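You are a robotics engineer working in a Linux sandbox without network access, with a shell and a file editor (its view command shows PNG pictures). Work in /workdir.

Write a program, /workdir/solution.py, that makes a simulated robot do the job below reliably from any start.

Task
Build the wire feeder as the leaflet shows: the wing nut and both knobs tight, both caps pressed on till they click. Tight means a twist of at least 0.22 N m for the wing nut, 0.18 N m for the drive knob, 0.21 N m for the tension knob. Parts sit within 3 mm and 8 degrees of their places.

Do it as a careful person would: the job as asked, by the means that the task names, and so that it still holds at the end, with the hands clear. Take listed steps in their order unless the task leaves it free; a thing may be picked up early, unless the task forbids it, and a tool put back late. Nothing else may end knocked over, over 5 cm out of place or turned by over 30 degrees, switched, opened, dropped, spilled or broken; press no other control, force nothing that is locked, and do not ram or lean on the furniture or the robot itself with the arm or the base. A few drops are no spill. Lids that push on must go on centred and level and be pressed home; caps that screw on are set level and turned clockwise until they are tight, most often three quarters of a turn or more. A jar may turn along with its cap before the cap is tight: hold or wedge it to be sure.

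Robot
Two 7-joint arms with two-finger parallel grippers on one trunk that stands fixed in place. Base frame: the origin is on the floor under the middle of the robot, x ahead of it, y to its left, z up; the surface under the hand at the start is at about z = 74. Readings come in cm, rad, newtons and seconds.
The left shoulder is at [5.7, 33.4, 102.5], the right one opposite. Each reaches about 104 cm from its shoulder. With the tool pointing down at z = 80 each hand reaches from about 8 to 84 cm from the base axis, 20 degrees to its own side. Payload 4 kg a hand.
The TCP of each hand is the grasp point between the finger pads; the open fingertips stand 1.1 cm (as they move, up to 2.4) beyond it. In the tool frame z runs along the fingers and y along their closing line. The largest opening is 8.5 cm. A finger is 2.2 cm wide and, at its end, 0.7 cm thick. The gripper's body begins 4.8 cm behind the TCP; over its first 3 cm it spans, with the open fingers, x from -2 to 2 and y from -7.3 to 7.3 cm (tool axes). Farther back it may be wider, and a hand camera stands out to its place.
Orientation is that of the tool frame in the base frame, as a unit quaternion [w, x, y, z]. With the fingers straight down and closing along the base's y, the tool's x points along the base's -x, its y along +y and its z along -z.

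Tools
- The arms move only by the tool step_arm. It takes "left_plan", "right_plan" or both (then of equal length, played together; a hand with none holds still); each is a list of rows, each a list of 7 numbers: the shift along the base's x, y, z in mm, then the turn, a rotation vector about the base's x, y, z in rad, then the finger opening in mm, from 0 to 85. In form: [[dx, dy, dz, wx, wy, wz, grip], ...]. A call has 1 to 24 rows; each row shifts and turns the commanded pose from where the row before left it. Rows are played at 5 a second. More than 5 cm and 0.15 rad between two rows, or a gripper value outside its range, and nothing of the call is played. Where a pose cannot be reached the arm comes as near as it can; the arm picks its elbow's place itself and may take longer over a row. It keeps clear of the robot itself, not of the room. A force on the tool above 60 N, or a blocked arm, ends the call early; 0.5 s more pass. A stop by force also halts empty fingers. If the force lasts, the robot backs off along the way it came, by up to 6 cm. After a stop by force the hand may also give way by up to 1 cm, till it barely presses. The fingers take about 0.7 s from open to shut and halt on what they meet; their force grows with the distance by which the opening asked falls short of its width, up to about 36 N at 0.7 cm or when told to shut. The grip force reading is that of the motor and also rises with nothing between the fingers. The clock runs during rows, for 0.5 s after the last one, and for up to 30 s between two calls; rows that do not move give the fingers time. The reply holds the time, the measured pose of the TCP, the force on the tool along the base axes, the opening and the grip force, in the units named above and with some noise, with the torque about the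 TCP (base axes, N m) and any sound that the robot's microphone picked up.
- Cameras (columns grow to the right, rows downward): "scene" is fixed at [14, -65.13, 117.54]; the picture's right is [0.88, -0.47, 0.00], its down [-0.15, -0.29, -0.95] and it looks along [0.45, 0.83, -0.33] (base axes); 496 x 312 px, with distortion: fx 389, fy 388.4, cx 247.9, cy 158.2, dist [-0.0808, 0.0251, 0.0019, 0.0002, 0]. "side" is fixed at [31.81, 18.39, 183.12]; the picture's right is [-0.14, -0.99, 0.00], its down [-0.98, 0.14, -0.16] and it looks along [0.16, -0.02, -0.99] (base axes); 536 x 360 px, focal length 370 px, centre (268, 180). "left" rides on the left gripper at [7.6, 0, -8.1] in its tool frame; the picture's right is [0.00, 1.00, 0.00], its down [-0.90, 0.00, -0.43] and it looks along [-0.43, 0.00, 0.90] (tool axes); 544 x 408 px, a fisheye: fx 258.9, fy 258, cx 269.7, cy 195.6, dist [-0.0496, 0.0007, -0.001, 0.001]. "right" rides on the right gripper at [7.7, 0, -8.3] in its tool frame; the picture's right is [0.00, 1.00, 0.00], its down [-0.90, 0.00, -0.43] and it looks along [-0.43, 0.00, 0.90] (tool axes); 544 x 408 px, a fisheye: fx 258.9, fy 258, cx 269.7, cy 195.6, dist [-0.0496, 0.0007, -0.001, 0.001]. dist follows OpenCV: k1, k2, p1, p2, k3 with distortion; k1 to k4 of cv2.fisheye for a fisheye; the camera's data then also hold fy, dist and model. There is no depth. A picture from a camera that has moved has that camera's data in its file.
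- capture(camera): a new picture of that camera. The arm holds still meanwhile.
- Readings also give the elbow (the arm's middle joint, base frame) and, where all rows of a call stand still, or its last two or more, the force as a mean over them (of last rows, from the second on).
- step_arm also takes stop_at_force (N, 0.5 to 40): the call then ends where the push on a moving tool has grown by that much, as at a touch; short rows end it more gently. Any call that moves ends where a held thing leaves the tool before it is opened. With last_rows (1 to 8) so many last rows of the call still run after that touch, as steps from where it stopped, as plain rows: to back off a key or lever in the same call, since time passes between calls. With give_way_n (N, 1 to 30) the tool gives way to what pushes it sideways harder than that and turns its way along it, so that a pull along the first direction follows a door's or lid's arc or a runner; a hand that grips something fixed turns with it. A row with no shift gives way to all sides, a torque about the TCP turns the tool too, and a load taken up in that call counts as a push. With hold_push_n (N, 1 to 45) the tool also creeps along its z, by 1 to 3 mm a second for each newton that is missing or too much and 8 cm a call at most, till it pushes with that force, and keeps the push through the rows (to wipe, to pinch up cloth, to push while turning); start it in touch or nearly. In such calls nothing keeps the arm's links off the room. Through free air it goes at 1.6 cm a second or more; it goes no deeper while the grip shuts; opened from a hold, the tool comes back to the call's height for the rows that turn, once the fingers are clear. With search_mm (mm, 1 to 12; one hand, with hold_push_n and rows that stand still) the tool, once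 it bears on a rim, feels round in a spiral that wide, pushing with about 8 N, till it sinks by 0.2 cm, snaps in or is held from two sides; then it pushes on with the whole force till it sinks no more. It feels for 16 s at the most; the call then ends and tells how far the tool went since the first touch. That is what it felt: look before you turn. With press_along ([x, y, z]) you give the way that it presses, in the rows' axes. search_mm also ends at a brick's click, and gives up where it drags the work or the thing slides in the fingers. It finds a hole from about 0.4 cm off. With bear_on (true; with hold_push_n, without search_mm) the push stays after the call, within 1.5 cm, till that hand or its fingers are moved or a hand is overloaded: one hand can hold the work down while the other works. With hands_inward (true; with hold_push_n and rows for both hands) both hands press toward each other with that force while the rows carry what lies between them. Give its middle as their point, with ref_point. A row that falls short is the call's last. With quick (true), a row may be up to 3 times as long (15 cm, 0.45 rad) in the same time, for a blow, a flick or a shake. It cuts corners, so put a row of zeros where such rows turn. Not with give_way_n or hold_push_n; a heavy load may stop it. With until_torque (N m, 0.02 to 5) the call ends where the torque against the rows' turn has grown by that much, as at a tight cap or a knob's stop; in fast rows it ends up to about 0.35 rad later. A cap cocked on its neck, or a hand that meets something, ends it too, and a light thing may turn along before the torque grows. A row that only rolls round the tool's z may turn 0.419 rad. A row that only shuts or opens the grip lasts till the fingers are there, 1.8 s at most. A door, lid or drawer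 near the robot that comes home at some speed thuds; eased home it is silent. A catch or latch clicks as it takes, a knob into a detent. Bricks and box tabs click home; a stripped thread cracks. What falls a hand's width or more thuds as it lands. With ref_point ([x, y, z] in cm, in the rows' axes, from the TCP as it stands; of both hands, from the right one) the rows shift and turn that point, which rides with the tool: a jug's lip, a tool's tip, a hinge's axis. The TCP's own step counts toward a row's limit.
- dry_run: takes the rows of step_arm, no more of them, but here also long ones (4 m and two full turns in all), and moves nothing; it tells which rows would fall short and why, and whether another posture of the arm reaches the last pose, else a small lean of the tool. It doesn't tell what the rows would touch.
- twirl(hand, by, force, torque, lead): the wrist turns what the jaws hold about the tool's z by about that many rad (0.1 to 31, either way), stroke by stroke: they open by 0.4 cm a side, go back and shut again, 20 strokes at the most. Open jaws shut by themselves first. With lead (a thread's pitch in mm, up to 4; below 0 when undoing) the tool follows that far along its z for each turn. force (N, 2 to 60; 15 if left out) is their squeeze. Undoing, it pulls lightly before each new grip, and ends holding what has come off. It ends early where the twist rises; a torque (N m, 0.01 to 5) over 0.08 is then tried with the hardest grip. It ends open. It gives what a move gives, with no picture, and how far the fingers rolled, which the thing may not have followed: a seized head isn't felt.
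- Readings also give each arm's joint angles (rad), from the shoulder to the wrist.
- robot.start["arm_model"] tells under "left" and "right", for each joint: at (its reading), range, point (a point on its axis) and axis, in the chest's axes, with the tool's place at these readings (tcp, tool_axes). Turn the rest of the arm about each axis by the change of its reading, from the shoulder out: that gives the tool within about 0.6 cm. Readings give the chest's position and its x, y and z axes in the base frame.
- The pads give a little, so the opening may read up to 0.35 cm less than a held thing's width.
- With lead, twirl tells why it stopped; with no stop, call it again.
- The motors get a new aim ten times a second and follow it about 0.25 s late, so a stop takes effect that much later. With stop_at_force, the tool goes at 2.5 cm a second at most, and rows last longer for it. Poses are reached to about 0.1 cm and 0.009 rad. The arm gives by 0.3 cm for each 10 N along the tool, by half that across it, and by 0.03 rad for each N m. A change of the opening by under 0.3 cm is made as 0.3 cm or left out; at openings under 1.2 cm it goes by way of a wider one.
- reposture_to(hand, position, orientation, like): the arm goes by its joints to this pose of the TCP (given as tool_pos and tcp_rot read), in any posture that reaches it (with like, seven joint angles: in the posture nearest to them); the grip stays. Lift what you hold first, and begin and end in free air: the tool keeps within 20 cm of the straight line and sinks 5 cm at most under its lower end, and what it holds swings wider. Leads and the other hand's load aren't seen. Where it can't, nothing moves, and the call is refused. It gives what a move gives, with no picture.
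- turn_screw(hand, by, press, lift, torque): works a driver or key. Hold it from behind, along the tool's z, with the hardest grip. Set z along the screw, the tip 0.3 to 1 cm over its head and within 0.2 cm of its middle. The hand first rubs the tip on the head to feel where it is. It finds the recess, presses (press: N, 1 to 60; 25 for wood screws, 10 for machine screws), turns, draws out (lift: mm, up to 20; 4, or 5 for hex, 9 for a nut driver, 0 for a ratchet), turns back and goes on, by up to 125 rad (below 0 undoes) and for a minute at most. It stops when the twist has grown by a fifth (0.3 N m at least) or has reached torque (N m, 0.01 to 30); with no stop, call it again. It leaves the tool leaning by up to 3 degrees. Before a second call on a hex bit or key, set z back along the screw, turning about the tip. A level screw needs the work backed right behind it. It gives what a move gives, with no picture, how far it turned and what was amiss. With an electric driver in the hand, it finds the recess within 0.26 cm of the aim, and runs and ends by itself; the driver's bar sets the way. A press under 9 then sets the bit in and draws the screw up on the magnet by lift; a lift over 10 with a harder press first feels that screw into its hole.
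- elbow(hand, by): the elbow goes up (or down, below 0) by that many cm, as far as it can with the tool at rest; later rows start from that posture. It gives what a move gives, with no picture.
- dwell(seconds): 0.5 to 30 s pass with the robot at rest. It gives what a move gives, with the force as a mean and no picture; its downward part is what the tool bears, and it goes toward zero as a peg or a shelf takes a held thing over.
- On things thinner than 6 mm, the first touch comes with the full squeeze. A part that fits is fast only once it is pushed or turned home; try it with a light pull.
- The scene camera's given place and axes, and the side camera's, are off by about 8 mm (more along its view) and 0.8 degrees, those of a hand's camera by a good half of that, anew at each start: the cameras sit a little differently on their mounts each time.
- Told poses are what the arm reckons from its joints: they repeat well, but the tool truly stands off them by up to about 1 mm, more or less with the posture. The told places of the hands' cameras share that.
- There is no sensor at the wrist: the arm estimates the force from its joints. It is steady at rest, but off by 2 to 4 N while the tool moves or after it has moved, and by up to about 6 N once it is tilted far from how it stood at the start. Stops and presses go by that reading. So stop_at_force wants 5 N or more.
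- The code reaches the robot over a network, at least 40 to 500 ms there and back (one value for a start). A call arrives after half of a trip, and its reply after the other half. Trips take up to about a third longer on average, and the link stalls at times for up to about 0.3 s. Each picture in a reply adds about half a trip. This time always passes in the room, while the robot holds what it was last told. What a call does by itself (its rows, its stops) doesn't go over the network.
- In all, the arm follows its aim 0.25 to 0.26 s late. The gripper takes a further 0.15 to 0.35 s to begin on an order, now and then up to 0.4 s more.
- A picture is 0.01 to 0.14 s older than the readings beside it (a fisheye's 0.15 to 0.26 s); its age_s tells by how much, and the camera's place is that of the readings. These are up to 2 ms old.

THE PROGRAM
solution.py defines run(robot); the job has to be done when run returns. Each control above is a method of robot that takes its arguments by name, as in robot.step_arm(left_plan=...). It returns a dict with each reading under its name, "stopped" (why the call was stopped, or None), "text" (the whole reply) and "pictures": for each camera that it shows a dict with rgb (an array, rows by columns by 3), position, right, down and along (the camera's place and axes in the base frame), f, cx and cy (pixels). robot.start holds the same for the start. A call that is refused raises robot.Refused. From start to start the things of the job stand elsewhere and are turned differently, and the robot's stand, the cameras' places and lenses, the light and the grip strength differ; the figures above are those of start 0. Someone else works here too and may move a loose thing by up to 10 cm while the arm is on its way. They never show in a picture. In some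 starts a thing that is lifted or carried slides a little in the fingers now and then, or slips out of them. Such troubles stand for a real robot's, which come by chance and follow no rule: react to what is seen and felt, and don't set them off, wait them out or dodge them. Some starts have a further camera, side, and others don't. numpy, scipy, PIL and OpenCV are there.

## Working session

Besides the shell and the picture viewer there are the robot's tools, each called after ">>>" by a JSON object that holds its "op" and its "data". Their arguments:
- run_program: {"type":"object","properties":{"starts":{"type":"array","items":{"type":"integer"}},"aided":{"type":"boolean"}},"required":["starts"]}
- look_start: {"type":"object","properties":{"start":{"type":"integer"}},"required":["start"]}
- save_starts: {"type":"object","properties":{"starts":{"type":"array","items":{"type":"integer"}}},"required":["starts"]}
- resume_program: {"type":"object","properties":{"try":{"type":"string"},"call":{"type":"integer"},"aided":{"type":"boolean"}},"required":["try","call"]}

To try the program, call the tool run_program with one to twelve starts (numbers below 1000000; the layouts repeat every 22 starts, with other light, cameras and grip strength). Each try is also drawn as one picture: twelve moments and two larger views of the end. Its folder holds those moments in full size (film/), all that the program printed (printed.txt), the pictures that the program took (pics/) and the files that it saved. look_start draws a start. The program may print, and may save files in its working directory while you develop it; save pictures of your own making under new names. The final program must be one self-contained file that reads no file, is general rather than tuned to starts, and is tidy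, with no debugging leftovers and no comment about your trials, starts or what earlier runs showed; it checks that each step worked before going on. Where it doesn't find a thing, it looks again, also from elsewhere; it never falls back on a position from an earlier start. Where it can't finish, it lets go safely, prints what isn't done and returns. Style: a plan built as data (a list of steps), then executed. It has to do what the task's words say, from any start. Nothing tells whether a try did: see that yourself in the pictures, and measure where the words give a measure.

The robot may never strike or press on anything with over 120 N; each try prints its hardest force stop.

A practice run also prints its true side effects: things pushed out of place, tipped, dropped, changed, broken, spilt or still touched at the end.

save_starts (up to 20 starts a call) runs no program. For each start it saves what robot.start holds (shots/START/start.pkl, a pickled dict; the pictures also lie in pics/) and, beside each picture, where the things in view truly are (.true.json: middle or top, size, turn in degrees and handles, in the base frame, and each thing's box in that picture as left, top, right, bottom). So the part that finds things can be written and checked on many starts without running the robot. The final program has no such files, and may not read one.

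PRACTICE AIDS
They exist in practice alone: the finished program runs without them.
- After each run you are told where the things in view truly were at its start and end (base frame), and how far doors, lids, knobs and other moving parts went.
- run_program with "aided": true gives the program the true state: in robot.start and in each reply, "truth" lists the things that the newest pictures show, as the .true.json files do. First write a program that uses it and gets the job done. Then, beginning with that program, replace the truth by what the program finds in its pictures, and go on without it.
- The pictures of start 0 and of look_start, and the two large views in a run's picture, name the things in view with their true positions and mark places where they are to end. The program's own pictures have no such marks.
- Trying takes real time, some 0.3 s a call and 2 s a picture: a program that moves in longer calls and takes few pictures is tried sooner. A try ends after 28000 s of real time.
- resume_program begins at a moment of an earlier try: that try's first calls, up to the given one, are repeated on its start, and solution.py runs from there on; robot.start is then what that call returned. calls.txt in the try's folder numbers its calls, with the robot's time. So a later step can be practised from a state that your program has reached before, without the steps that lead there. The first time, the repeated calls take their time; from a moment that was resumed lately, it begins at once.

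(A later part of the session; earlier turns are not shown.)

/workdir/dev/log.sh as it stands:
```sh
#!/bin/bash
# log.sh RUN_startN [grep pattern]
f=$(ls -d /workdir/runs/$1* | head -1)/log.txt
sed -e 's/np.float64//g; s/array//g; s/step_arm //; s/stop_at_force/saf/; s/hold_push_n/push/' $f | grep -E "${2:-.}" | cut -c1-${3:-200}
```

View /workdir/pics/sheet.png

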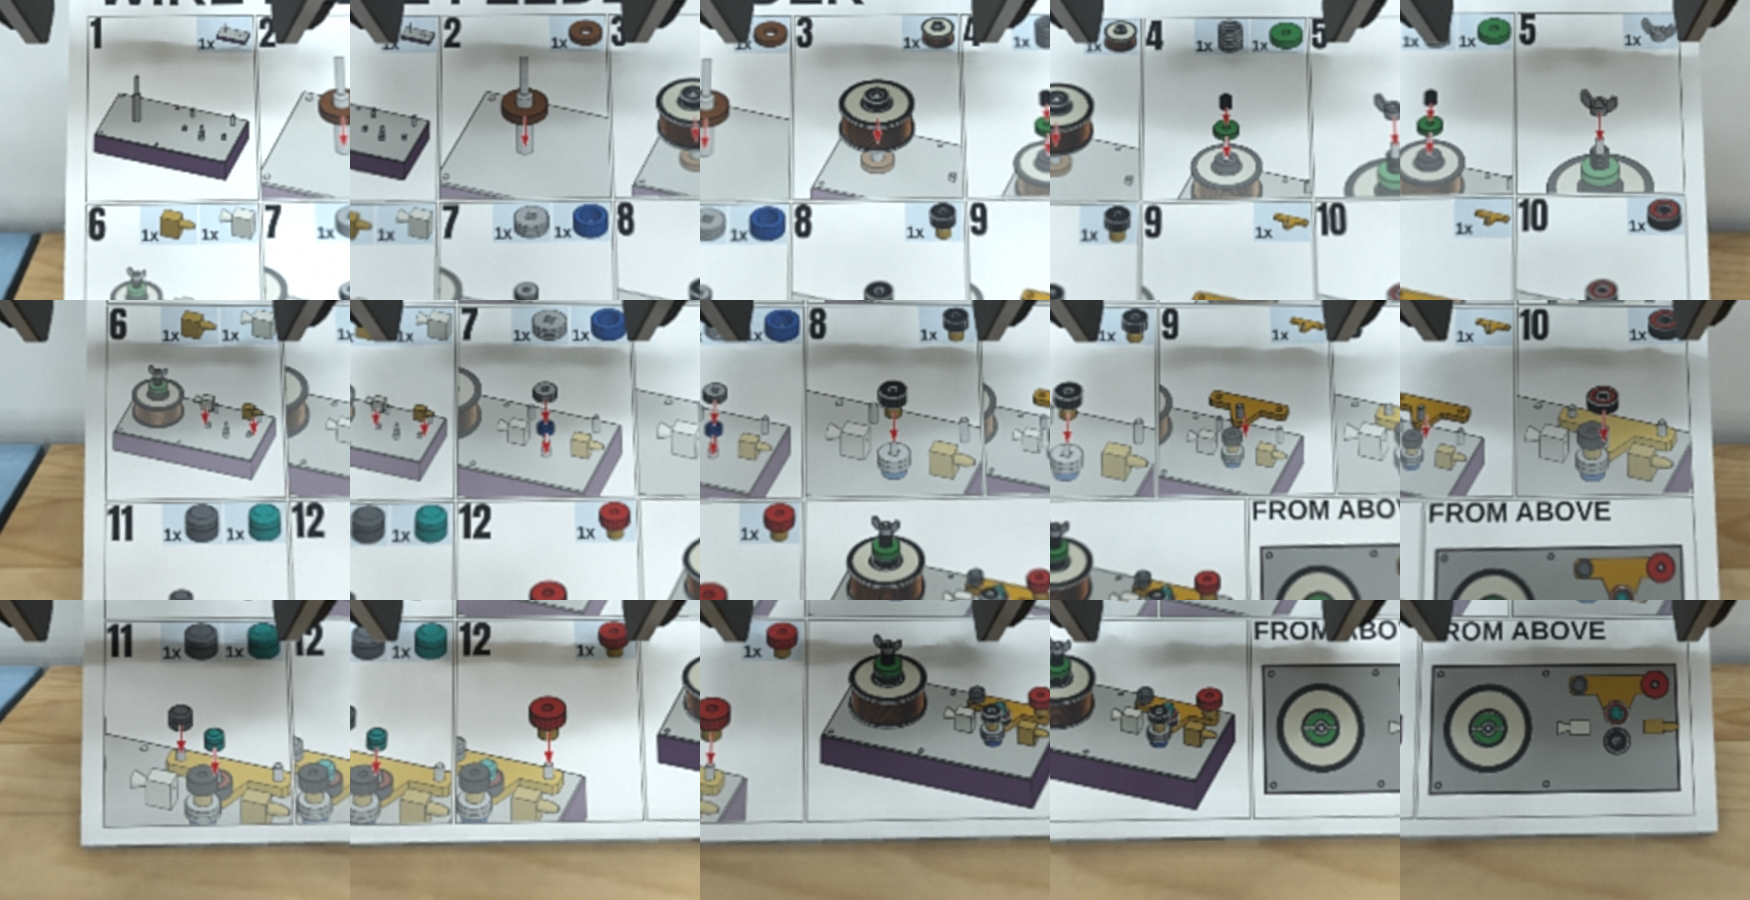

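```bash
cd /workdir; dev/log.sh 019 . 190 | grep -vE 'dry:|saf|until_torq' | head -150; cat runs/019_start0/printed.txt
```

```text
 105.9 #52 survey 9.0s [57.03 14.11 78.73] -90.02141349063955 missing []
 105.9 #55 BRAKE DISC plan 0.2s left final cost 6.2 [ 40.07  30.83  76.62 135.   -28.  ] [ 56.55  21.61  81.35 179.98 -28.  ]
 120.5 #58   locate True 0.62 [40.33 30.48 74.5 ] -0 TRUE [40.3, 30.3, 74.5] yaw -179.0 tilt 0
 128.8 #65   held 0.67 [0.18 0.05 0.   0.  ] (([-0.65,  0.  ,  2.59]), ([40.45, 30.45, 74.5 ]), (0.0)) TRUE [40.4, 30.4, 74.5] yaw -179.0 tilt 0
 128.8 #65   take True w 4.25
 136.9 #69   held 0.83 [0.07 0.1  0.   0.  ] (([-0.6 ,  0.  ,  2.63]), ([57.11, 21.52, 91.13]), (44.6)) TRUE [57.0, 21.4, 91.1] yaw -135.0 tilt 0
 138.0 #70   aim plate [0.08 0.   0.   0.05] [ 56.48  21.6   81.33 180.29 -27.81] at [ 56.47  21.59  92.95 180.22 -28.02]
 147.7 #72   inserted [0.04 0.01 0.09 0.21 0.27]
 150.8 #75    zscan 0.54 0.0
 150.8 #75   seated True TRUE [57.0, 21.5, 79.3] yaw -134.0 tilt 0
 150.8 #76 SPOOL plan 0.1s left final cost 0.9 [ 56.24  44.14  80.99 135.     0.  ] [ 57.03  21.61  86.72 119.98   0.  ]
 157.2 #79   locate True 0.66 [56.23 44.19 76.9 ] -0 TRUE [56.2, 44.1, 76.9] yaw -16.0 tilt 0
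 165.2 #86   held 0.82 [0.17 0.07 0.   0.  ] (([0.06, 0.  , 6.98]), ([56.29, 44.15, 76.9 ]), (-0.0)) TRUE [56.3, 44.1, 76.9] yaw -16.0 tilt 0
 165.2 #86   take True w 3.41
 171.3 #89   held 0.54 [ 0.1  -0.01  0.    0.  ] (([0.12, 0.  , 6.98]), ([57.13, 21.59, 93.59]), (-15.0)) TRUE [57.1, 21.7, 93.1] yaw -35.0 tilt 0
 174.1 #92   aim plate [ 0.02  0.03  0.   -0.11] [ 57.06  21.66  86.71 119.59   0.26] at [ 57.14  21.69  97.41 119.74   0.1 ]
 189.9 #95      {'push': 8, 'search_mm': 4} [56.92, 21.51, 87.3] F [0.4, 0.7, -4.0] Tz 0.04 w 3.41 STOP the left tool went since the first touch: [-0.14, -0.05, 0.01] stopped in row 2 (left 
 200.2 #98      {'push': 8, 'search_mm': 4} [57.05, 21.57, 87.3] F [-0.9, 0.0, -0.9] Tz 0.1 w 3.41 STOP the left tool went since the first touch: [0.11, 0.05, -0.01] stopped in row 2 (left h
 209.7 #101      {'push': 8, 'search_mm': 4} [56.91, 21.51, 87.32] F [2.1, -1.3, -4.9] Tz 0.06 w 3.41 STOP the left tool went since the first touch: [-0.16, -0.05, 0.02] stopped in row 2 (le
 210.8 #102 insert RAISED Trouble('the spool would not go on')
 223.9 #110 SPOOL plan 0.1s left final cost 0.9 [ 57.    35.5   80.99 165.     0.  ] [ 57.03  21.61  86.72 179.98   0.  ]
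 226.5 #112   locate True 0.68 [57.07 35.57 76.9 ] 75 TRUE [57.0, 35.4, 76.9] yaw 52.0 tilt 0
 235.0 #119   held 0.81 [0.13 0.16 0.   0.  ] (([0.  , 0.  , 6.96]), ([57.16, 35.61, 76.9 ]), (75.0)) TRUE [57.1, 35.6, 76.9] yaw 52.0 tilt 0
 235.0 #119   take True w 3.37
 240.3 #122   held 0.82 [0.05 0.12 0.   0.  ] (([0.05, 0.  , 6.96]), ([57.21, 21.68, 93.6 ]), (89.7)) TRUE [57.1, 21.7, 93.6] yaw 66.0 tilt 0
 241.4 #123   aim plate [ 0.   -0.05  0.    0.08] [ 57.01  21.56  86.69 179.88  -0.11] at [ 56.99  21.57  97.31 180.    -0.23]
 250.1 #125   inserted [-0.01 -0.    0.09  0.12 -0.34]
 253.7 #128    zscan 0.74 0.1
 253.7 #128   seated True TRUE [57.0, 21.5, 82.7] yaw 67.0 tilt 0
 253.7 #129 SPOOL WASHER plan 0.1s left final cost 0.8 [ 69.41  25.87  76.47 150.     0.  ] [ 57.03  21.61  88.   134.98   0.  ]
 260.0 #133   locate True 0.79 [69.39 26.04 74.5 ] -0 TRUE [69.3, 25.9, 74.5] yaw -46.0 tilt 0
 268.1 #140   held 0.85 [0.04 0.08 0.   0.  ] (([-0.02,  0.  ,  2.51]), ([69.37, 26.01, 74.5 ]), (-0.0)) TRUE [69.3, 26.0, 74.5] yaw -45.0 tilt 0
 268.1 #140   take True w 3.48
 274.4 #144   held 0.77 [0.07 0.12 0.   0.  ] (([-0.06,  0.  ,  2.51]), ([57.01, 21.65, 91.13]), (-15.2)) TRUE [57.0, 21.6, 91.1] yaw -60.0 tilt 0
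 277.1 #147   aim plate [-0.02  0.05  0.    0.02] [ 57.02  21.64  88.04 135.21   0.09] at [ 57.12  21.66  92.9  135.44   0.19]
 285.1 #149      {'push': 8, 'search_mm': 4} [56.95, 21.56, 88.1] F [-0.5, 1.2, 1.0] Tz 0.18 w 3.48 STOP the left tool went since the first touch: [-0.15, -0.11, -4.39] stopped in row 2 (lef
 286.2 #150   inserted [-0.04 -0.09  0.05  0.13  0.17]
 289.4 #153    zscan 0.63 0.0
 289.4 #153   seated True TRUE [57.0, 21.6, 86.1] yaw -60.0 tilt 0
 289.4 #154 BRAKE SPRING plan 0.1s left final cost 4.3 [ 46.92  13.73  76.95 180.     0.  ] [ 57.03  21.61  89.48 149.98   0.  ]
 294.8 #158   locate True 0.63 [46.98 13.85 75.  ] -0 TRUE [46.9, 13.7, 75.0] yaw 3.0 tilt 0
 303.0 #165   held 0.52 [ 0.04 -0.03  0.    0.  ] (([-0.01,  0.  ,  3.01]), ([47.03, 13.84, 75.  ]), (0.0)) TRUE [46.9, 13.8, 75.0] yaw 2.0 tilt 0
 303.0 #165   take True w 1.72
 308.7 #169   held 0.52 [-0.01  0.01  0.    0.  ] (([-0.01,  0.  ,  3.01]), ([57.01, 21.53, 91.64]), (-30.1)) TRUE [56.9, 21.6, 91.7] yaw -28.0 tilt 0
 311.4 #172   aim plate [ 0.01  0.03  0.   -0.02] [ 57.05  21.62  89.54 149.61   0.12] at [ 57.03  21.54  93.37 149.62   0.24]
 315.2 #173   inserted [0.02 0.04 0.05 0.01 0.17]
 318.0 #176    zscan 0.43 0.4
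 318.0 #176   seated False TRUE [56.9, 21.7, 87.6] yaw -28.0 tilt 0
 318.0 #177 WING NUT plan 0.1s left stage cost 0.9 [ 67.3   38.19  76.47 221.18   0.  ] [67.   37.6  76.48 90.    0.  ]
 322.8 #180   locate True 0.58 [66.93 37.96 74.8 ] -138 TRUE [66.9, 37.9, 74.8] yaw 132.0 tilt 90
 330.8 #185   take True w 3.61
 344.0 #192 WING NUT plan 0.0s left stage cost 4.7 [67.   36.76 76.66 90.   30.  ] [ 65.26  38.    76.48 180.   -55.  ]
 348.8 #196   locate False 0.4 [66.74 38.3  74.8 ] 103 TRUE [66.8, 38.0, 74.8] yaw -1.0 tilt 90
 348.8 #197 WING NUT plan 0.0s left stage cost 4.8 [ 67.02  37.09  76.66 103.15  30.  ] [ 65.26  40.5   76.48 180.   -55.  ]
 351.2 #200 locate RAISED Trouble('the wing nut is not where it was')
 410.8 #230 survey 5.6s [57.03 14.11 78.73] -90.02141349063955 missing []
 410.8 #231 WING NUT plan 0.1s left stage cost 1.0 [66.97 37.48 76.47 79.4   0.  ] [69.5  37.6  76.48 90.    0.  ]
 427.4 #235   locate False 0.53 [66.77 38.02 74.8 ] 97 TRUE [66.8, 38.0, 74.8] yaw -1.0 tilt 90
 427.4 #236 WING NUT plan 0.0s left stage cost 4.8 [66.91 36.78 76.66 96.73 30.  ] [ 65.26  40.5   76.48 180.   -55.  ]
 431.4 #239   locate True 0.34 [66.67 38.21 74.8 ] 109 TRUE [66.8, 38.0, 74.8] yaw -1.0 tilt 90
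 441.2 #245   take False w 4.99
 441.2 #246 WING NUT plan 0.0s left stage cost 4.9 [ 67.07  37.04  76.66 108.8   30.  ] [ 65.32  40.95  76.48 165.   -55.  ]
 444.6 #250 locate RAISED Trouble('the wing nut is not where it was')
 504.9 #280 survey 5.6s [57.03 14.11 78.73] -90.02141349063955 missing []
 504.9 #281 WING NUT plan 0.2s left stage cost 0.9 [65.98 37.74 76.47 42.13  0.  ] [ 64.6   35.11  76.48 105.     0.  ]
 521.6 #285   locate True 0.53 [66.23 38.18 74.8 ] 55 TRUE [66.2, 38.1, 74.8] yaw -39.0 tilt 90
 530.2 #291      {} [65.95, 37.93, 76.41] F [1.5, 1.6, 2.1] Tz 0.02 w 0.88 STOP stopped in row 1 (left hand): the held thing left the tool; the commanded pose is now the measured one
 532.4 #293   take False w 5.04
 532.4 #294 WING NUT plan 0.1s left stage cost 1.1 [66.   37.85 76.47 54.7   0.  ] [64.15 40.3  76.48 30.    0.  ]
 536.0 #298 locate RAISED Trouble('the wing nut is not where it was')
 595.0 #328 survey 5.4s [57.03 14.11 78.73] -90.02141349063955 missing []
 595.0 #329 WING NUT plan 0.0s left final cost 0.8 [ 67.85  40.34  77.12 141.13   0.  ] [57.03 21.61 92.4  89.98  0.  ]
 611.7 #333   locate True 0.33 [67.92 40.31 75.  ] 141 TRUE [67.7, 40.1, 75.0] yaw 50.0 tilt 0
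 620.6 #340   held 0.53 [0.09 0.2  0.   0.  ] (([0.05, 0.  , 3.19]), ([67.92, 40.41, 75.  ]), (140.7)) TRUE [67.9, 40.4, 75.1] yaw 51.0 tilt 0
 620.6 #340   take True w 3.61
 627.4 #344   held 0.53 [0.03 0.08 0.   0.  ] (([-0.03,  0.  ,  3.19]), ([57.12, 21.66, 91.64]), (90.3)) TRUE [57.1, 21.6, 91.7] yaw 0.0 tilt 0
 628.4 #345   aim plate [-0.03  0.    0.    0.01] [57.   21.68 92.47 89.99 -0.36] at [56.99 21.71 93.51 89.84  0.16]
 630.1 #346   inserted [-0.02 -0.07  0.07 -0.15 -0.21]
 631.4 #348    roll -60 to 30 False 3.61 ([57.0, 21.5, 90.4], -60.0)
 640.6 #356    roll -90 to 30 False 1.67 ([57.0, 21.5, 90.3], -150.0)
 653.3 #364    roll -180 to 30 False 1.67 ([57.0, 21.5, 90.3], 30.0)
 665.0 #372    roll -180 to 30 False 0.4 ([57.0, 21.5, 90.2], -150.0)
 676.8 #380    roll -180 to 30 False 1.67 ([57.0, 21.5, 90.1], 29.0)
 688.2 #388    roll -180 to 31 False 0.4 ([57.0, 21.5, 90.1], -149.0)
 699.7 #396    roll -181 to 30 False 1.67 ([57.0, 21.5, 90.0], 30.0)
 711.0 #404    roll -180 to 30 False 1.67 ([57.0, 21.5, 89.9], -150.0)
 722.3 #412    roll -180 to 30 False 0.4 ([57.0, 21.5, 89.9], 30.0)
 734.3 #420    roll -180 to 30 False 1.67 ([57.0, 21.5, 89.8], -150.0)
 743.0 #426      {} [56.99, 21.5, 92.38] F [0.2, 0.6, 0.6] Tz -0.02 w 0.4 STOP stopped in row 1 (left hand): the held thing left the tool; the commanded pose is now the measured one
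 745.9 #428    roll -180 to 30 False 0.4 ([57.0, 21.5, 89.8], 30.0)
 772.3 #439    roll -180 to 30 False 1.67 ([57.0, 21.5, 89.7], -151.0)
 799.7 #450    roll -180 to 30 False 1.67 ([57.0, 21.5, 89.6], 29.0)
 828.3 #459    roll -180 to 54 True 1.61 ([57.0, 21.5, 89.6], -100.0)
 831.5 #462    zscan 0.37 -0.2
 831.5 #462   seated True TRUE [57.0, 21.5, 89.6] yaw -100.0 tilt 0
 831.5 #463 INLET GUIDE plan 0.2s right stage cost 1.0 [  66.39  -17.01   77.75 -166.66    0.  ] [  66.32  -16.82   77.76 -195.      0.  ]
 841.6 #466   locate True 0.55 [ 67.04 -16.82  75.3 ] -168 TRUE [67.0, -16.9, 75.3] yaw -168.0 tilt 0
 849.9 #472   take True w 1.61
 860.5 #479 INLET GUIDE plan 0.0s right final cost 2.5 [ 66.32 -16.82  77.75 -15.     0.  ] [  57.03   11.31   82.48 -270.02    0.  ]
 869.1 #483   locate True 0.64 [ 66.91 -16.93  75.3 ] 165 TRUE [66.9, -17.0, 75.3] yaw 166.0 tilt 0
 876.2 #489   held 0.64 [0.01 0.02 0.   0.  ] (([-0.03,  0.  ,  3.7 ]), ([ 66.91, -16.95,  75.3 ]), (165.3)) TRUE [67.0, -17.0, 75.3] yaw 166.0 tilt 0
 876.2 #489   take True w 1.61
 889.1 #494   held 0.61 [0.03 0.05 0.   0.  ] (([-0.08,  0.  ,  3.7 ]), ([56.99, 12.08, 81.64]), (-89.8)) TRUE [57.0, 12.1, 81.7] yaw -90.0 tilt 0
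 891.8 #497   aim plate [-0.06 -0.03  0.    0.18] [  56.96   11.27   82.43 -269.84   -0.3 ] at [  56.95   11.34   83.7  -269.68   -0.24]
 896.4 #499      {'push': 8, 'search_mm': 4} [56.94, 11.13, 82.48] F [-0.9, -0.7, -0.2] Tz 0.19 w 1.61 STOP the right tool went since the first touch: [-0.09, -0.1, -0.84] stopped in row 2 (
 897.5 #500   inserted [ 0.02 -0.13  0.05  0.32  0.05]
 901.2 #503    zscan 0.52 0.1
 901.2 #503   seated True TRUE [57.0, 11.9, 80.1] yaw -89.0 tilt 0
 901.2 #505 OUTLET GUIDE plan 0.0s right final cost 0.7 [ 48.93  -4.42  77.75 -91.65   0.  ] [ 57.03   2.91  82.48 -90.02   0.  ]
 909.3 #508   locate True 0.54 [48.86 -5.22 75.3 ] -91 TRUE [48.8, -5.3, 75.3] yaw -91.0 tilt 0
 917.5 #515   held 0.65 [ 0. -0.  0.  0.] (([0.06, 0.  , 3.69]), ([48.8 , -5.22, 75.3 ]), (-91.2)) TRUE [48.8, -5.3, 75.3] yaw -92.0 tilt 0
 917.5 #515   take True w 1.61
 922.4 #519   held 0.73 [-0.  0.  0.  0.] (([0.06, 0.  , 3.69]), ([57.1 ,  2.04, 81.58]), (-89.8)) TRUE [57.1, 1.9, 81.6] yaw -90.0 tilt 0
 925.1 #522   aim plate [-0.06 -0.01  0.    0.11] [ 57.     2.83  82.42 -89.91  -0.08] at [ 56.95   2.83  83.64 -90.16  -0.49]
 927.0 #523   inserted [ 0.01 -0.    0.09 -0.25 -0.08]
 930.1 #526    zscan 0.69 0.1
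 930.1 #526   seated True TRUE [57.0, 1.9, 80.1] yaw -90.0 tilt 0
 930.1 #550 next_move RAISED Trouble('no way to take the shaft spacer was found')
 930.1 #574 next_move RAISED Trouble('no way to take the shaft spacer was found')
 930.1 #580 SHAFT SPACER plan 0.1s right final cost 4.7 [  44.72    5.29   76.58 -150.      0.  ] [  55.48    7.11   81.31 -120.02    0.  ]
 944.4 #583   locate True 0.75 [44.74  5.29 74.5 ] -0 TRUE [44.7, 5.2, 74.5] yaw 1.0 tilt 0
 951.4 #589   held 0.68 [0.03 0.1  0.   0.  ] (([0.05, 0.  , 2.56]), ([44.79,  5.36, 74.5 ]), (0.0)) TRUE [44.7, 5.3, 74.5] yaw 1.0 tilt 0
 951.4 #589   take True w 2.2
 956.5 #593   held 0.66 [-0.06 -0.04  0.    0.  ] (([-0.01,  0.  ,  2.56]), ([55.49,  7.09, 83.25]), (29.9)) TRUE [55.4, 7.0, 83.2] yaw 31.0 tilt 0
 959.2 #596   aim plate [-0.03 -0.07  0.    0.17] [  55.45    7.     81.29 -119.72    0.08] at [  55.41    7.12   84.96 -120.      0.37]
 962.9 #597   inserted [ 0.02  0.06  0.07 -0.17 -0.44]
 965.7 #600    zscan 0.61 0.1
 965.7 #600   seated True TRUE [55.4, 7.0, 79.3] yaw 30.0 tilt 0
 965.7 #601 DRIVE ROLL plan 0.1s right final cost 0.7 [  52.69  -12.81   76.53 -116.44    0.  ] [  55.48    7.11   82.26 -105.02    0.  ]
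 970.0 #604   locate True 0.62 [ 52.55 -12.8   74.6 ] -15 TRUE [52.6, -12.9, 74.6] yaw 166.0 tilt 0
 977.7 #610   held 0.68 [0.06 0.08 0.   0.71] (([0.09, 0.  , 2.54]), ([ 52.63, -12.73,  74.6 ]), (-14.6)) TRUE [52.6, -12.9, 74.6] yaw 166.0 tilt 0
 977.7 #610   take True w 2.97
 983.5 #614   held 0.65 [ 0.   -0.03  0.   -0.2 ] (([0.06, 0.  , 2.54]), ([55.52,  7.13, 83.43]), (-0.0)) TRUE [55.5, 7.0, 83.4] yaw -179.0 tilt 0
 986.2 #617   aim plate [-0.02 -0.06  0.    0.41] [  55.48    6.93   82.27 -105.3    -0.41] at [  55.55    6.91   84.96 -104.95   -0.39]
 988.8 #618   inserted [-0.06  0.08  0.03 -0.07 -0.11]
 992.5 #621    zscan 0.43 0.1
 992.5 #621   seated True TRUE [55.4, 7.0, 80.4] yaw -179.0 tilt 0
 992.5 #622 DRIVE KNOB plan 0.1s right final cost 1.4 [  69.92  -10.45   77.91 -135.      0.  ] [  55.48    7.11   85.49 -135.02    0.  ]
 997.0 #624   locate True 0.66 [ 69.96 -10.46  75.4 ] -0 TRUE [69.9, -10.5, 75.4] yaw 75.0 tilt 0
1005.0 #631   held 0.68 [0.05 0.06 0.   0.  ] (([0.04, 0.  , 3.91]), ([ 70.04, -10.43,  75.4 ]), (0.0)) TRUE [69.9, -10.6, 75.4] yaw 75.0 tilt 0
1005.0 #631   take True w 2.6
1011.9 #635   held 0.75 [-0.02  0.02  0.    0.  ] (([0.05, 0.  , 3.91]), ([55.51,  7.07, 84.17]), (0.0)) TRUE [55.4, 6.9, 84.1] yaw 74.0 tilt 0
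1014.6 #638   aim plate [-0.01  0.    0.    0.16] [  55.45    7.08   85.49 -134.73   -0.  ] at [  55.48    7.03   86.35 -134.87   -0.  ]
1016.1 #639   inserted [ 0.09  0.03  0.04 -0.13 -0.11]
1018.6 #641    roll -115 to -250 False 2.6 ([55.5, 7.0, 82.9], -40.0)
1032.6 #649    roll -221 to -250 False 2.53 ([55.5, 7.0, 82.9], 98.0)
1048.2 #657    roll -220 to -250 False 2.55 ([55.5, 7.0, 82.8], -121.0)
1061.4 #665    roll -220 to -250 False 2.6 ([55.5, 7.0, 82.8], 19.0)
1074.4 #673    roll -220 to -250 False 2.53 ([55.5, 7.0, 82.7], 158.0)
1088.0 #681    roll -220 to -250 False 2.55 ([55.5, 7.0, 82.6], -62.0)
the spool would not go on
the brake spring does not show in its seat
the wing nut is not where it was
the wing nut is not where it was
the wing nut is not where it was
no way to take the shaft spacer was found
no way to take the shaft spacer was found
no way to take the pressure roller was found
no way to take the pressure roller was found
no way to take the pressure roller was found
no way to take the pressure roller was found
no way to take the pressure roller was found
no way to take the pressure roller was found
Not done: pressure roller, pivot cap, roller cap, tension knob
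```

```bash
cd /workdir; grep -E "START|wing nut|feeder" dump.txt | cut -c1-110 | grep -v START
```

```text
    feeder base [57.0, 14.0, 82.0] [28.0, 14.4, 16.0] -90.0 0 [74.0, 90.0] []
    wing nut [66.9, 37.9, 74.8] [3.6, 1.7, 2.1] 132.0 90 [74.0, 75.7] []
    wing nut [45.6, 9.9, 74.8] [3.6, 1.7, 2.1] -156.0 90 [74.0, 75.7] []
    wing nut [43.5, 14.2, 74.8] [3.6, 1.7, 2.1] -170.0 90 [74.0, 75.7] []
    feeder base [57.0, -6.0, 82.0] [28.0, 14.4, 16.0] -90.0 0 [74.0, 90.0] []
    wing nut [62.3, -29.0, 74.8] [3.6, 1.7, 2.1] -31.0 90 [74.0, 75.7] []
    wing nut [72.8, -0.7, 74.8] [3.6, 1.7, 2.1] -85.0 90 [74.0, 75.7] []
    wing nut [67.7, 31.1, 74.8] [3.6, 1.7, 2.1] 26.0 90 [74.0, 75.7] []
    feeder base [57.0, 4.0, 82.0] [28.0, 14.4, 16.0] -90.0 0 [74.0, 90.0] []
    wing nut [51.5, 26.3, 74.8] [3.6, 1.7, 2.1] -164.0 90 [74.0, 75.7] []
    wing nut [77.7, 7.9, 74.8] [3.6, 1.7, 2.1] 10.0 90 [74.0, 75.7] []
    wing nut [67.5, 18.6, 74.8] [3.6, 1.7, 2.1] -78.0 90 [74.0, 75.7] []
    wing nut [69.7, 4.7, 74.8] [3.6, 1.7, 2.1] -164.0 90 [74.0, 75.7] []
    feeder base [57.0, -6.0, 82.0] [28.0, 14.4, 16.0] -90.0 0 [74.0, 90.0] []
    wing nut [40.2, 3.1, 74.8] [3.6, 1.7, 2.1] 5.0 90 [74.0, 75.7] []
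    feeder base [57.0, -1.0, 82.0] [28.0, 14.4, 16.0] -90.0 0 [74.0, 90.0] []
    wing nut [68.8, -4.7, 74.8] [3.6, 1.7, 2.1] 107.0 90 [74.0, 75.7] []
    wing nut [76.4, 11.3, 74.8] [3.6, 1.7, 2.1] 79.0 90 [74.0, 75.7] []
    feeder base [57.0, -1.0, 82.0] [28.0, 14.4, 16.0] -90.0 0 [74.0, 90.0] []
    wing nut [64.0, 17.6, 74.8] [3.6, 1.7, 2.1] 112.0 90 [74.0, 75.7] []
    wing nut [43.8, -7.4, 74.8] [3.6, 1.7, 2.1] -72.0 90 [74.0, 75.7] []
    wing nut [44.2, 8.1, 74.8] [3.6, 1.7, 2.1] 1.0 90 [74.0, 75.7] []
    wing nut [87.2, 18.5, 74.8] [3.6, 1.7, 2.1] 54.0 90 [74.0, 75.7] []
    wing nut [45.4, 4.3, 74.8] [3.6, 1.7, 2.1] 92.0 90 [74.0, 75.7] []
    wing nut [70.8, -17.7, 74.8] [3.6, 1.7, 2.1] -64.0 90 [74.0, 75.7] []
    feeder base [57.0, 4.0, 82.0] [28.0, 14.4, 16.0] -90.0 0 [74.0, 90.0] []
    wing nut [77.0, -9.5, 74.8] [3.6, 1.7, 2.1] -136.0 90 [74.0, 75.7] []
```

```bash
cd /workdir; sed -n '143,151p' runs/019_start0/calls.txt | cut -c1-420; dev/log.sh 019 . 170 | grep -vE 'dry:|saf' | tail -42
```

```text
143 274.4 s step_arm
144 274.5 s capture
145 275.4 s step_arm
146 276.3 s step_arm
147 277.1 s step_arm
148 278.7 s step_arm
149 285.1 s step_arm
150 286.2 s step_arm
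151 287.8 s step_arm
1088.0 #680      {'until_torque': 0.35} [55.43, 7.05, 85.21] F [-3.7, -0.9, 1.0] Tz 0.13 w 2.55 
1088.0 #681    roll -220 to -250 False 2.55 ([55.5, 7.0, 82.6], -62.0)
1101.6 #688      {'until_torque': 0.35} [55.44, 7.03, 85.14] F [-6.3, -1.4, -0.4] Tz 0.02 w 2.6 
1101.6 #689    roll -220 to -250 False 2.6 ([55.5, 7.0, 82.6], 78.0)
1114.7 #696      {'until_torque': 0.35} [55.43, 7.02, 85.1] F [-4.7, -2.3, 1.8] Tz 0.07 w 2.53 
1114.7 #697    roll -221 to -250 False 2.53 ([55.5, 7.0, 82.5], -143.0)
1126.3 #702      {'until_torque': 0.35} [55.44, 7.03, 85.03] F [-3.3, -2.2, 0.3] Tz 0.08 w 2.55 
1126.3 #703    roll -220 to -250 False 2.55 ([55.5, 7.0, 82.4], -2.0)
1140.9 #710      {'until_torque': 0.35} [55.46, 6.97, 85.0] F [-3.8, -3.7, -1.5] Tz 0.12 w 2.6 
1146.4 #711      {'until_torque': 0.35} [55.43, 6.99, 84.98] F [-4.2, -3.6, -0.8] Tz -0.08 w 2.6 
1154.7 #712      {'until_torque': 0.35} [55.44, 7.03, 84.97] F [-4.5, -4.2, -1.6] Tz -0.02 w 2.6 
1158.5 #713      {'until_torque': 0.35} [55.46, 7.04, 84.96] F [-4.2, -4.3, -1.7] Tz 0.04 w 2.6 
1158.5 #714    roll -220 to -250 False 2.6 ([55.5, 7.0, 82.4], 139.0)
1174.4 #721      {'until_torque': 0.35} [55.46, 6.96, 84.92] F [-3.8, -3.1, -1.1] Tz 0.1 w 2.53 
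1181.4 #722      {'until_torque': 0.35} [55.38, 6.98, 84.91] F [-6.2, -2.1, 0.4] Tz 0.32 w 2.53 
1188.8 #723      {'until_torque': 0.35} [55.52, 6.96, 84.9] F [-3.1, -5.3, 0.0] Tz 0.24 w 2.55 
1194.0 #724      {'until_torque': 0.35} [55.43, 7.08, 84.88] F [-2.6, -2.9, -2.4] Tz 0.47 w 2.53 
1194.0 #725    roll -220 to -250 False 2.53 ([55.5, 7.0, 82.4], 7.0)
1205.2 #732      {'until_torque': 0.35} [55.57, 6.94, 84.88] F [-0.7, 0.5, -2.5] Tz -0.07 w 2.53 STOP stopped in row 5 (right hand): the torque grew by the amount asked; 
1205.2 #733    roll -219 to -39 True 2.53 ([55.5, 7.0, 82.4], 7.0)
1208.6 #736    zscan 0.75 -0.1
1208.6 #736   seated True TRUE [55.5, 7.0, 82.4] yaw 8.0 tilt 0
1208.6 #738 PRESSURE ARM plan 0.3s left stage cost 1.4 [ 72.03  16.2   76.58 117.6    0.  ] [70.4  19.35 76.59 90.    0.  ]
1223.7 #743   locate True 0.8 [75.23 13.61 75.5 ] 118 TRUE [75.1, 13.4, 75.5] yaw 118.0 tilt 0
1230.3 #747   take True w 2.2
1242.6 #754 PRESSURE ARM plan 0.0s left final cost 4.1 [70.4  19.35 76.58 90.    0.  ] [ 61.88   3.11  81.31 269.98   0.  ]
1246.0 #758   locate True 0.8 [72.05 15.44 75.5 ] 89 TRUE [72.0, 15.4, 75.5] yaw 89.0 tilt 0
1254.4 #765   held 0.82 [0.02 0.06 0.   0.  ] (([-0.53,  0.  ,  2.63]), ([72.03, 15.5 , 75.5 ]), (89.4)) TRUE [72.0, 15.4, 75.5] yaw 89.0 tilt 0
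1254.4 #765   take True w 2.2
1265.3 #770   held 0.76 [0.06 0.18 0.   0.  ] (([-0.36,  0.  ,  2.63]), ([60.26,  7.13, 83.23]), (-89.8)) TRUE [60.3, 7.0, 83.3] yaw -90.0 tilt 1
1268.1 #773   aim plate [ 0.09 -0.    0.   -0.1 ] [ 61.96   3.14  81.36 269.88   0.16] at [ 61.98   3.21  84.13 269.84  -0.16]
1275.1 #775      {'push': 8, 'search_mm': 4} [61.82, 3.04, 81.44] F [-1.2, 1.3, 0.7] Tz 0.01 w 2.2 STOP the left tool went since the first touch: [-0.14, -0.16, -2.39] st
1276.1 #776   inserted [-0.14 -0.1   0.07 -0.04  0.08]
1279.4 #779    zscan 0.77 0.0
1279.4 #779   seated True TRUE [60.2, 6.9, 80.3] yaw -90.0 tilt 0
1279.4 #779 next_move RAISED Trouble('no way to take the pressure roller was found')
1279.4 #779 next_move RAISED Trouble('no way to take the pressure roller was found')
1279.4 #779 next_move RAISED Trouble('no way to take the pressure roller was found')
1279.4 #779 next_move RAISED Trouble('no way to take the pressure roller was found')
1279.4 #779 next_move RAISED Trouble('no way to take the pressure roller was found')
1279.4 #779 next_move RAISED Trouble('no way to take the pressure roller was found')
1319.1 #782 END cpu 178
```

```bash
cd /workdir; grep -l twirl runs/*/solution.py; for r in 008 009 010 011 015 016 017; do echo == $r; grep -iE "twirl|twist|roll" runs/${r}_start0/printed.txt | cut -c1-260 | head -14; done
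```

```text
runs/008_start0/solution.py
runs/009_start0/solution.py
runs/010_start0/solution.py
runs/015_start0/solution.py
runs/016_start0/solution.py
runs/017_start0/solution.py
runs/018_start0/solution.py
== 008
214.3 twirl [56.98, 21.57, 92.07] F [-0.6, -0.4, -0.3] T [0.07, -0.04, 0.19] w 5.37 0.2 j7 1.154 fingers rolled: 6.283 strokes: 4
249.6 twirl [56.97, 21.47, 92.02] F [-0.2, 1.1, 0.7] T [-0.12, -0.05, 0.17] w 5.37 0.0 j7 1.148 fingers rolled: 6.283 strokes: 4
284.4 twirl [56.96, 21.54, 91.9] F [-0.9, 0.6, 1.4] T [-0.07, -0.04, 0.15] w 5.37 0.1 j7 1.134 fingers rolled: 6.283 strokes: 4
319.7 twirl [56.94, 21.59, 91.77] F [-1.0, 0.6, 0.8] T [-0.05, -0.13, 0.14] w 5.37 0.0 j7 1.141 fingers rolled: 6.283 strokes: 4
355.9 twirl [56.94, 21.64, 91.6] F [-0.1, 0.5, 0.1] T [-0.09, 0.04, 0.07] w 5.37 0.1 j7 1.143 fingers rolled: 6.283 strokes: 4
== 009
383.9 twirl [56.93, 21.58, 91.58] F [0.9, 1.4, -0.2] T [-0.11, 0.2, 0.06] w 5.37 0.1 j7 0.955 fingers rolled: 2.321 strokes: 4 stopped: the twist at the wrist rose to the torque asked for
{'stopped': 'the twist at the wrist rose to the torque asked for', 'fingers rolled': 2.321, 'strokes': 4, 'pictures': {}}
478.9 drive roll shut [52.58, -12.8, 76.39] F [-0.5, 0.0, -0.3] T [0.06, -0.16, 0.21] w 2.99 35.4 j7 0.969
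  truth drive roll [55.5, 7.0, 83.4] 180.0 0
  truth drive roll [55.5, 7.0, 80.4] 180.0 0
== 010
  truth drive roll [55.5, 7.0, 80.4] -180.0 0
570.8 twirl [55.46, 6.98, 85.22] F [0.5, 0.7, -2.6] T [-0.22, -0.03, -0.08] w 3.85 0.1 j7 -0.635 fingers rolled: 12.566 strokes: 6
632.5 twirl [55.51, 6.92, 85.04] F [-1.6, 0.9, -2.0] T [-0.15, -0.25, 0.05] w 3.85 0.1 j7 -0.654 fingers rolled: 12.566 strokes: 6
695.1 twirl [55.37, 6.94, 84.89] F [-0.4, 0.9, -1.9] T [-0.18, -0.12, 0.01] w 3.85 0.1 j7 -0.66 fingers rolled: 12.566 strokes: 6
722.2 twirl [55.4, 6.96, 84.86] F [-0.5, 1.3, -1.0] T [-0.14, -0.08, 0.02] w 3.85 0.0 j7 -0.503 fingers rolled: 2.653 strokes: 4 stopped: the twist at the wrist rose to the torque asked for
770.8 pressure roller shut [63.06, -9.97, 76.53] F [-0.9, 0.0, 0.6] T [0.06, -0.22, 0.14] w 2.88 35.6 j7 2.41
  truth pressure roller [58.7, 7.1, 82.9] -65.0 0
  truth pressure roller [58.5, 6.9, 80.4] -65.0 1
  truth pressure roller [58.5, 6.9, 80.4] -64.0 0
== 011
  truth roller cap [71.2, 1.2, 74.7] -7.0 0
  truth roller cap [58.5, 6.8, 82.9] 172.0 0
  truth roller cap [58.5, 6.8, 81.5] 172.0 0
  truth roller cap [58.5, 6.8, 80.7] 172.0 0
  truth roller cap [58.6, 6.8, 80.7] 172.0 0
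  truth roller cap [58.7, 6.7, 80.7] 172.0 0
  truth roller cap [58.5, 6.8, 80.7] 169.0 0
== 015
Not done: spool, spool washer, brake spring, wing nut, inlet guide, outlet guide, shaft spacer, drive roll, drive knob, pressure arm, pressure roller, pivot cap, roller cap, tension knob
== 016
Not done: wing nut, inlet guide, outlet guide, shaft spacer, drive roll, drive knob, pressure arm, pressure roller, pivot cap, roller cap, tension knob
== 017
```

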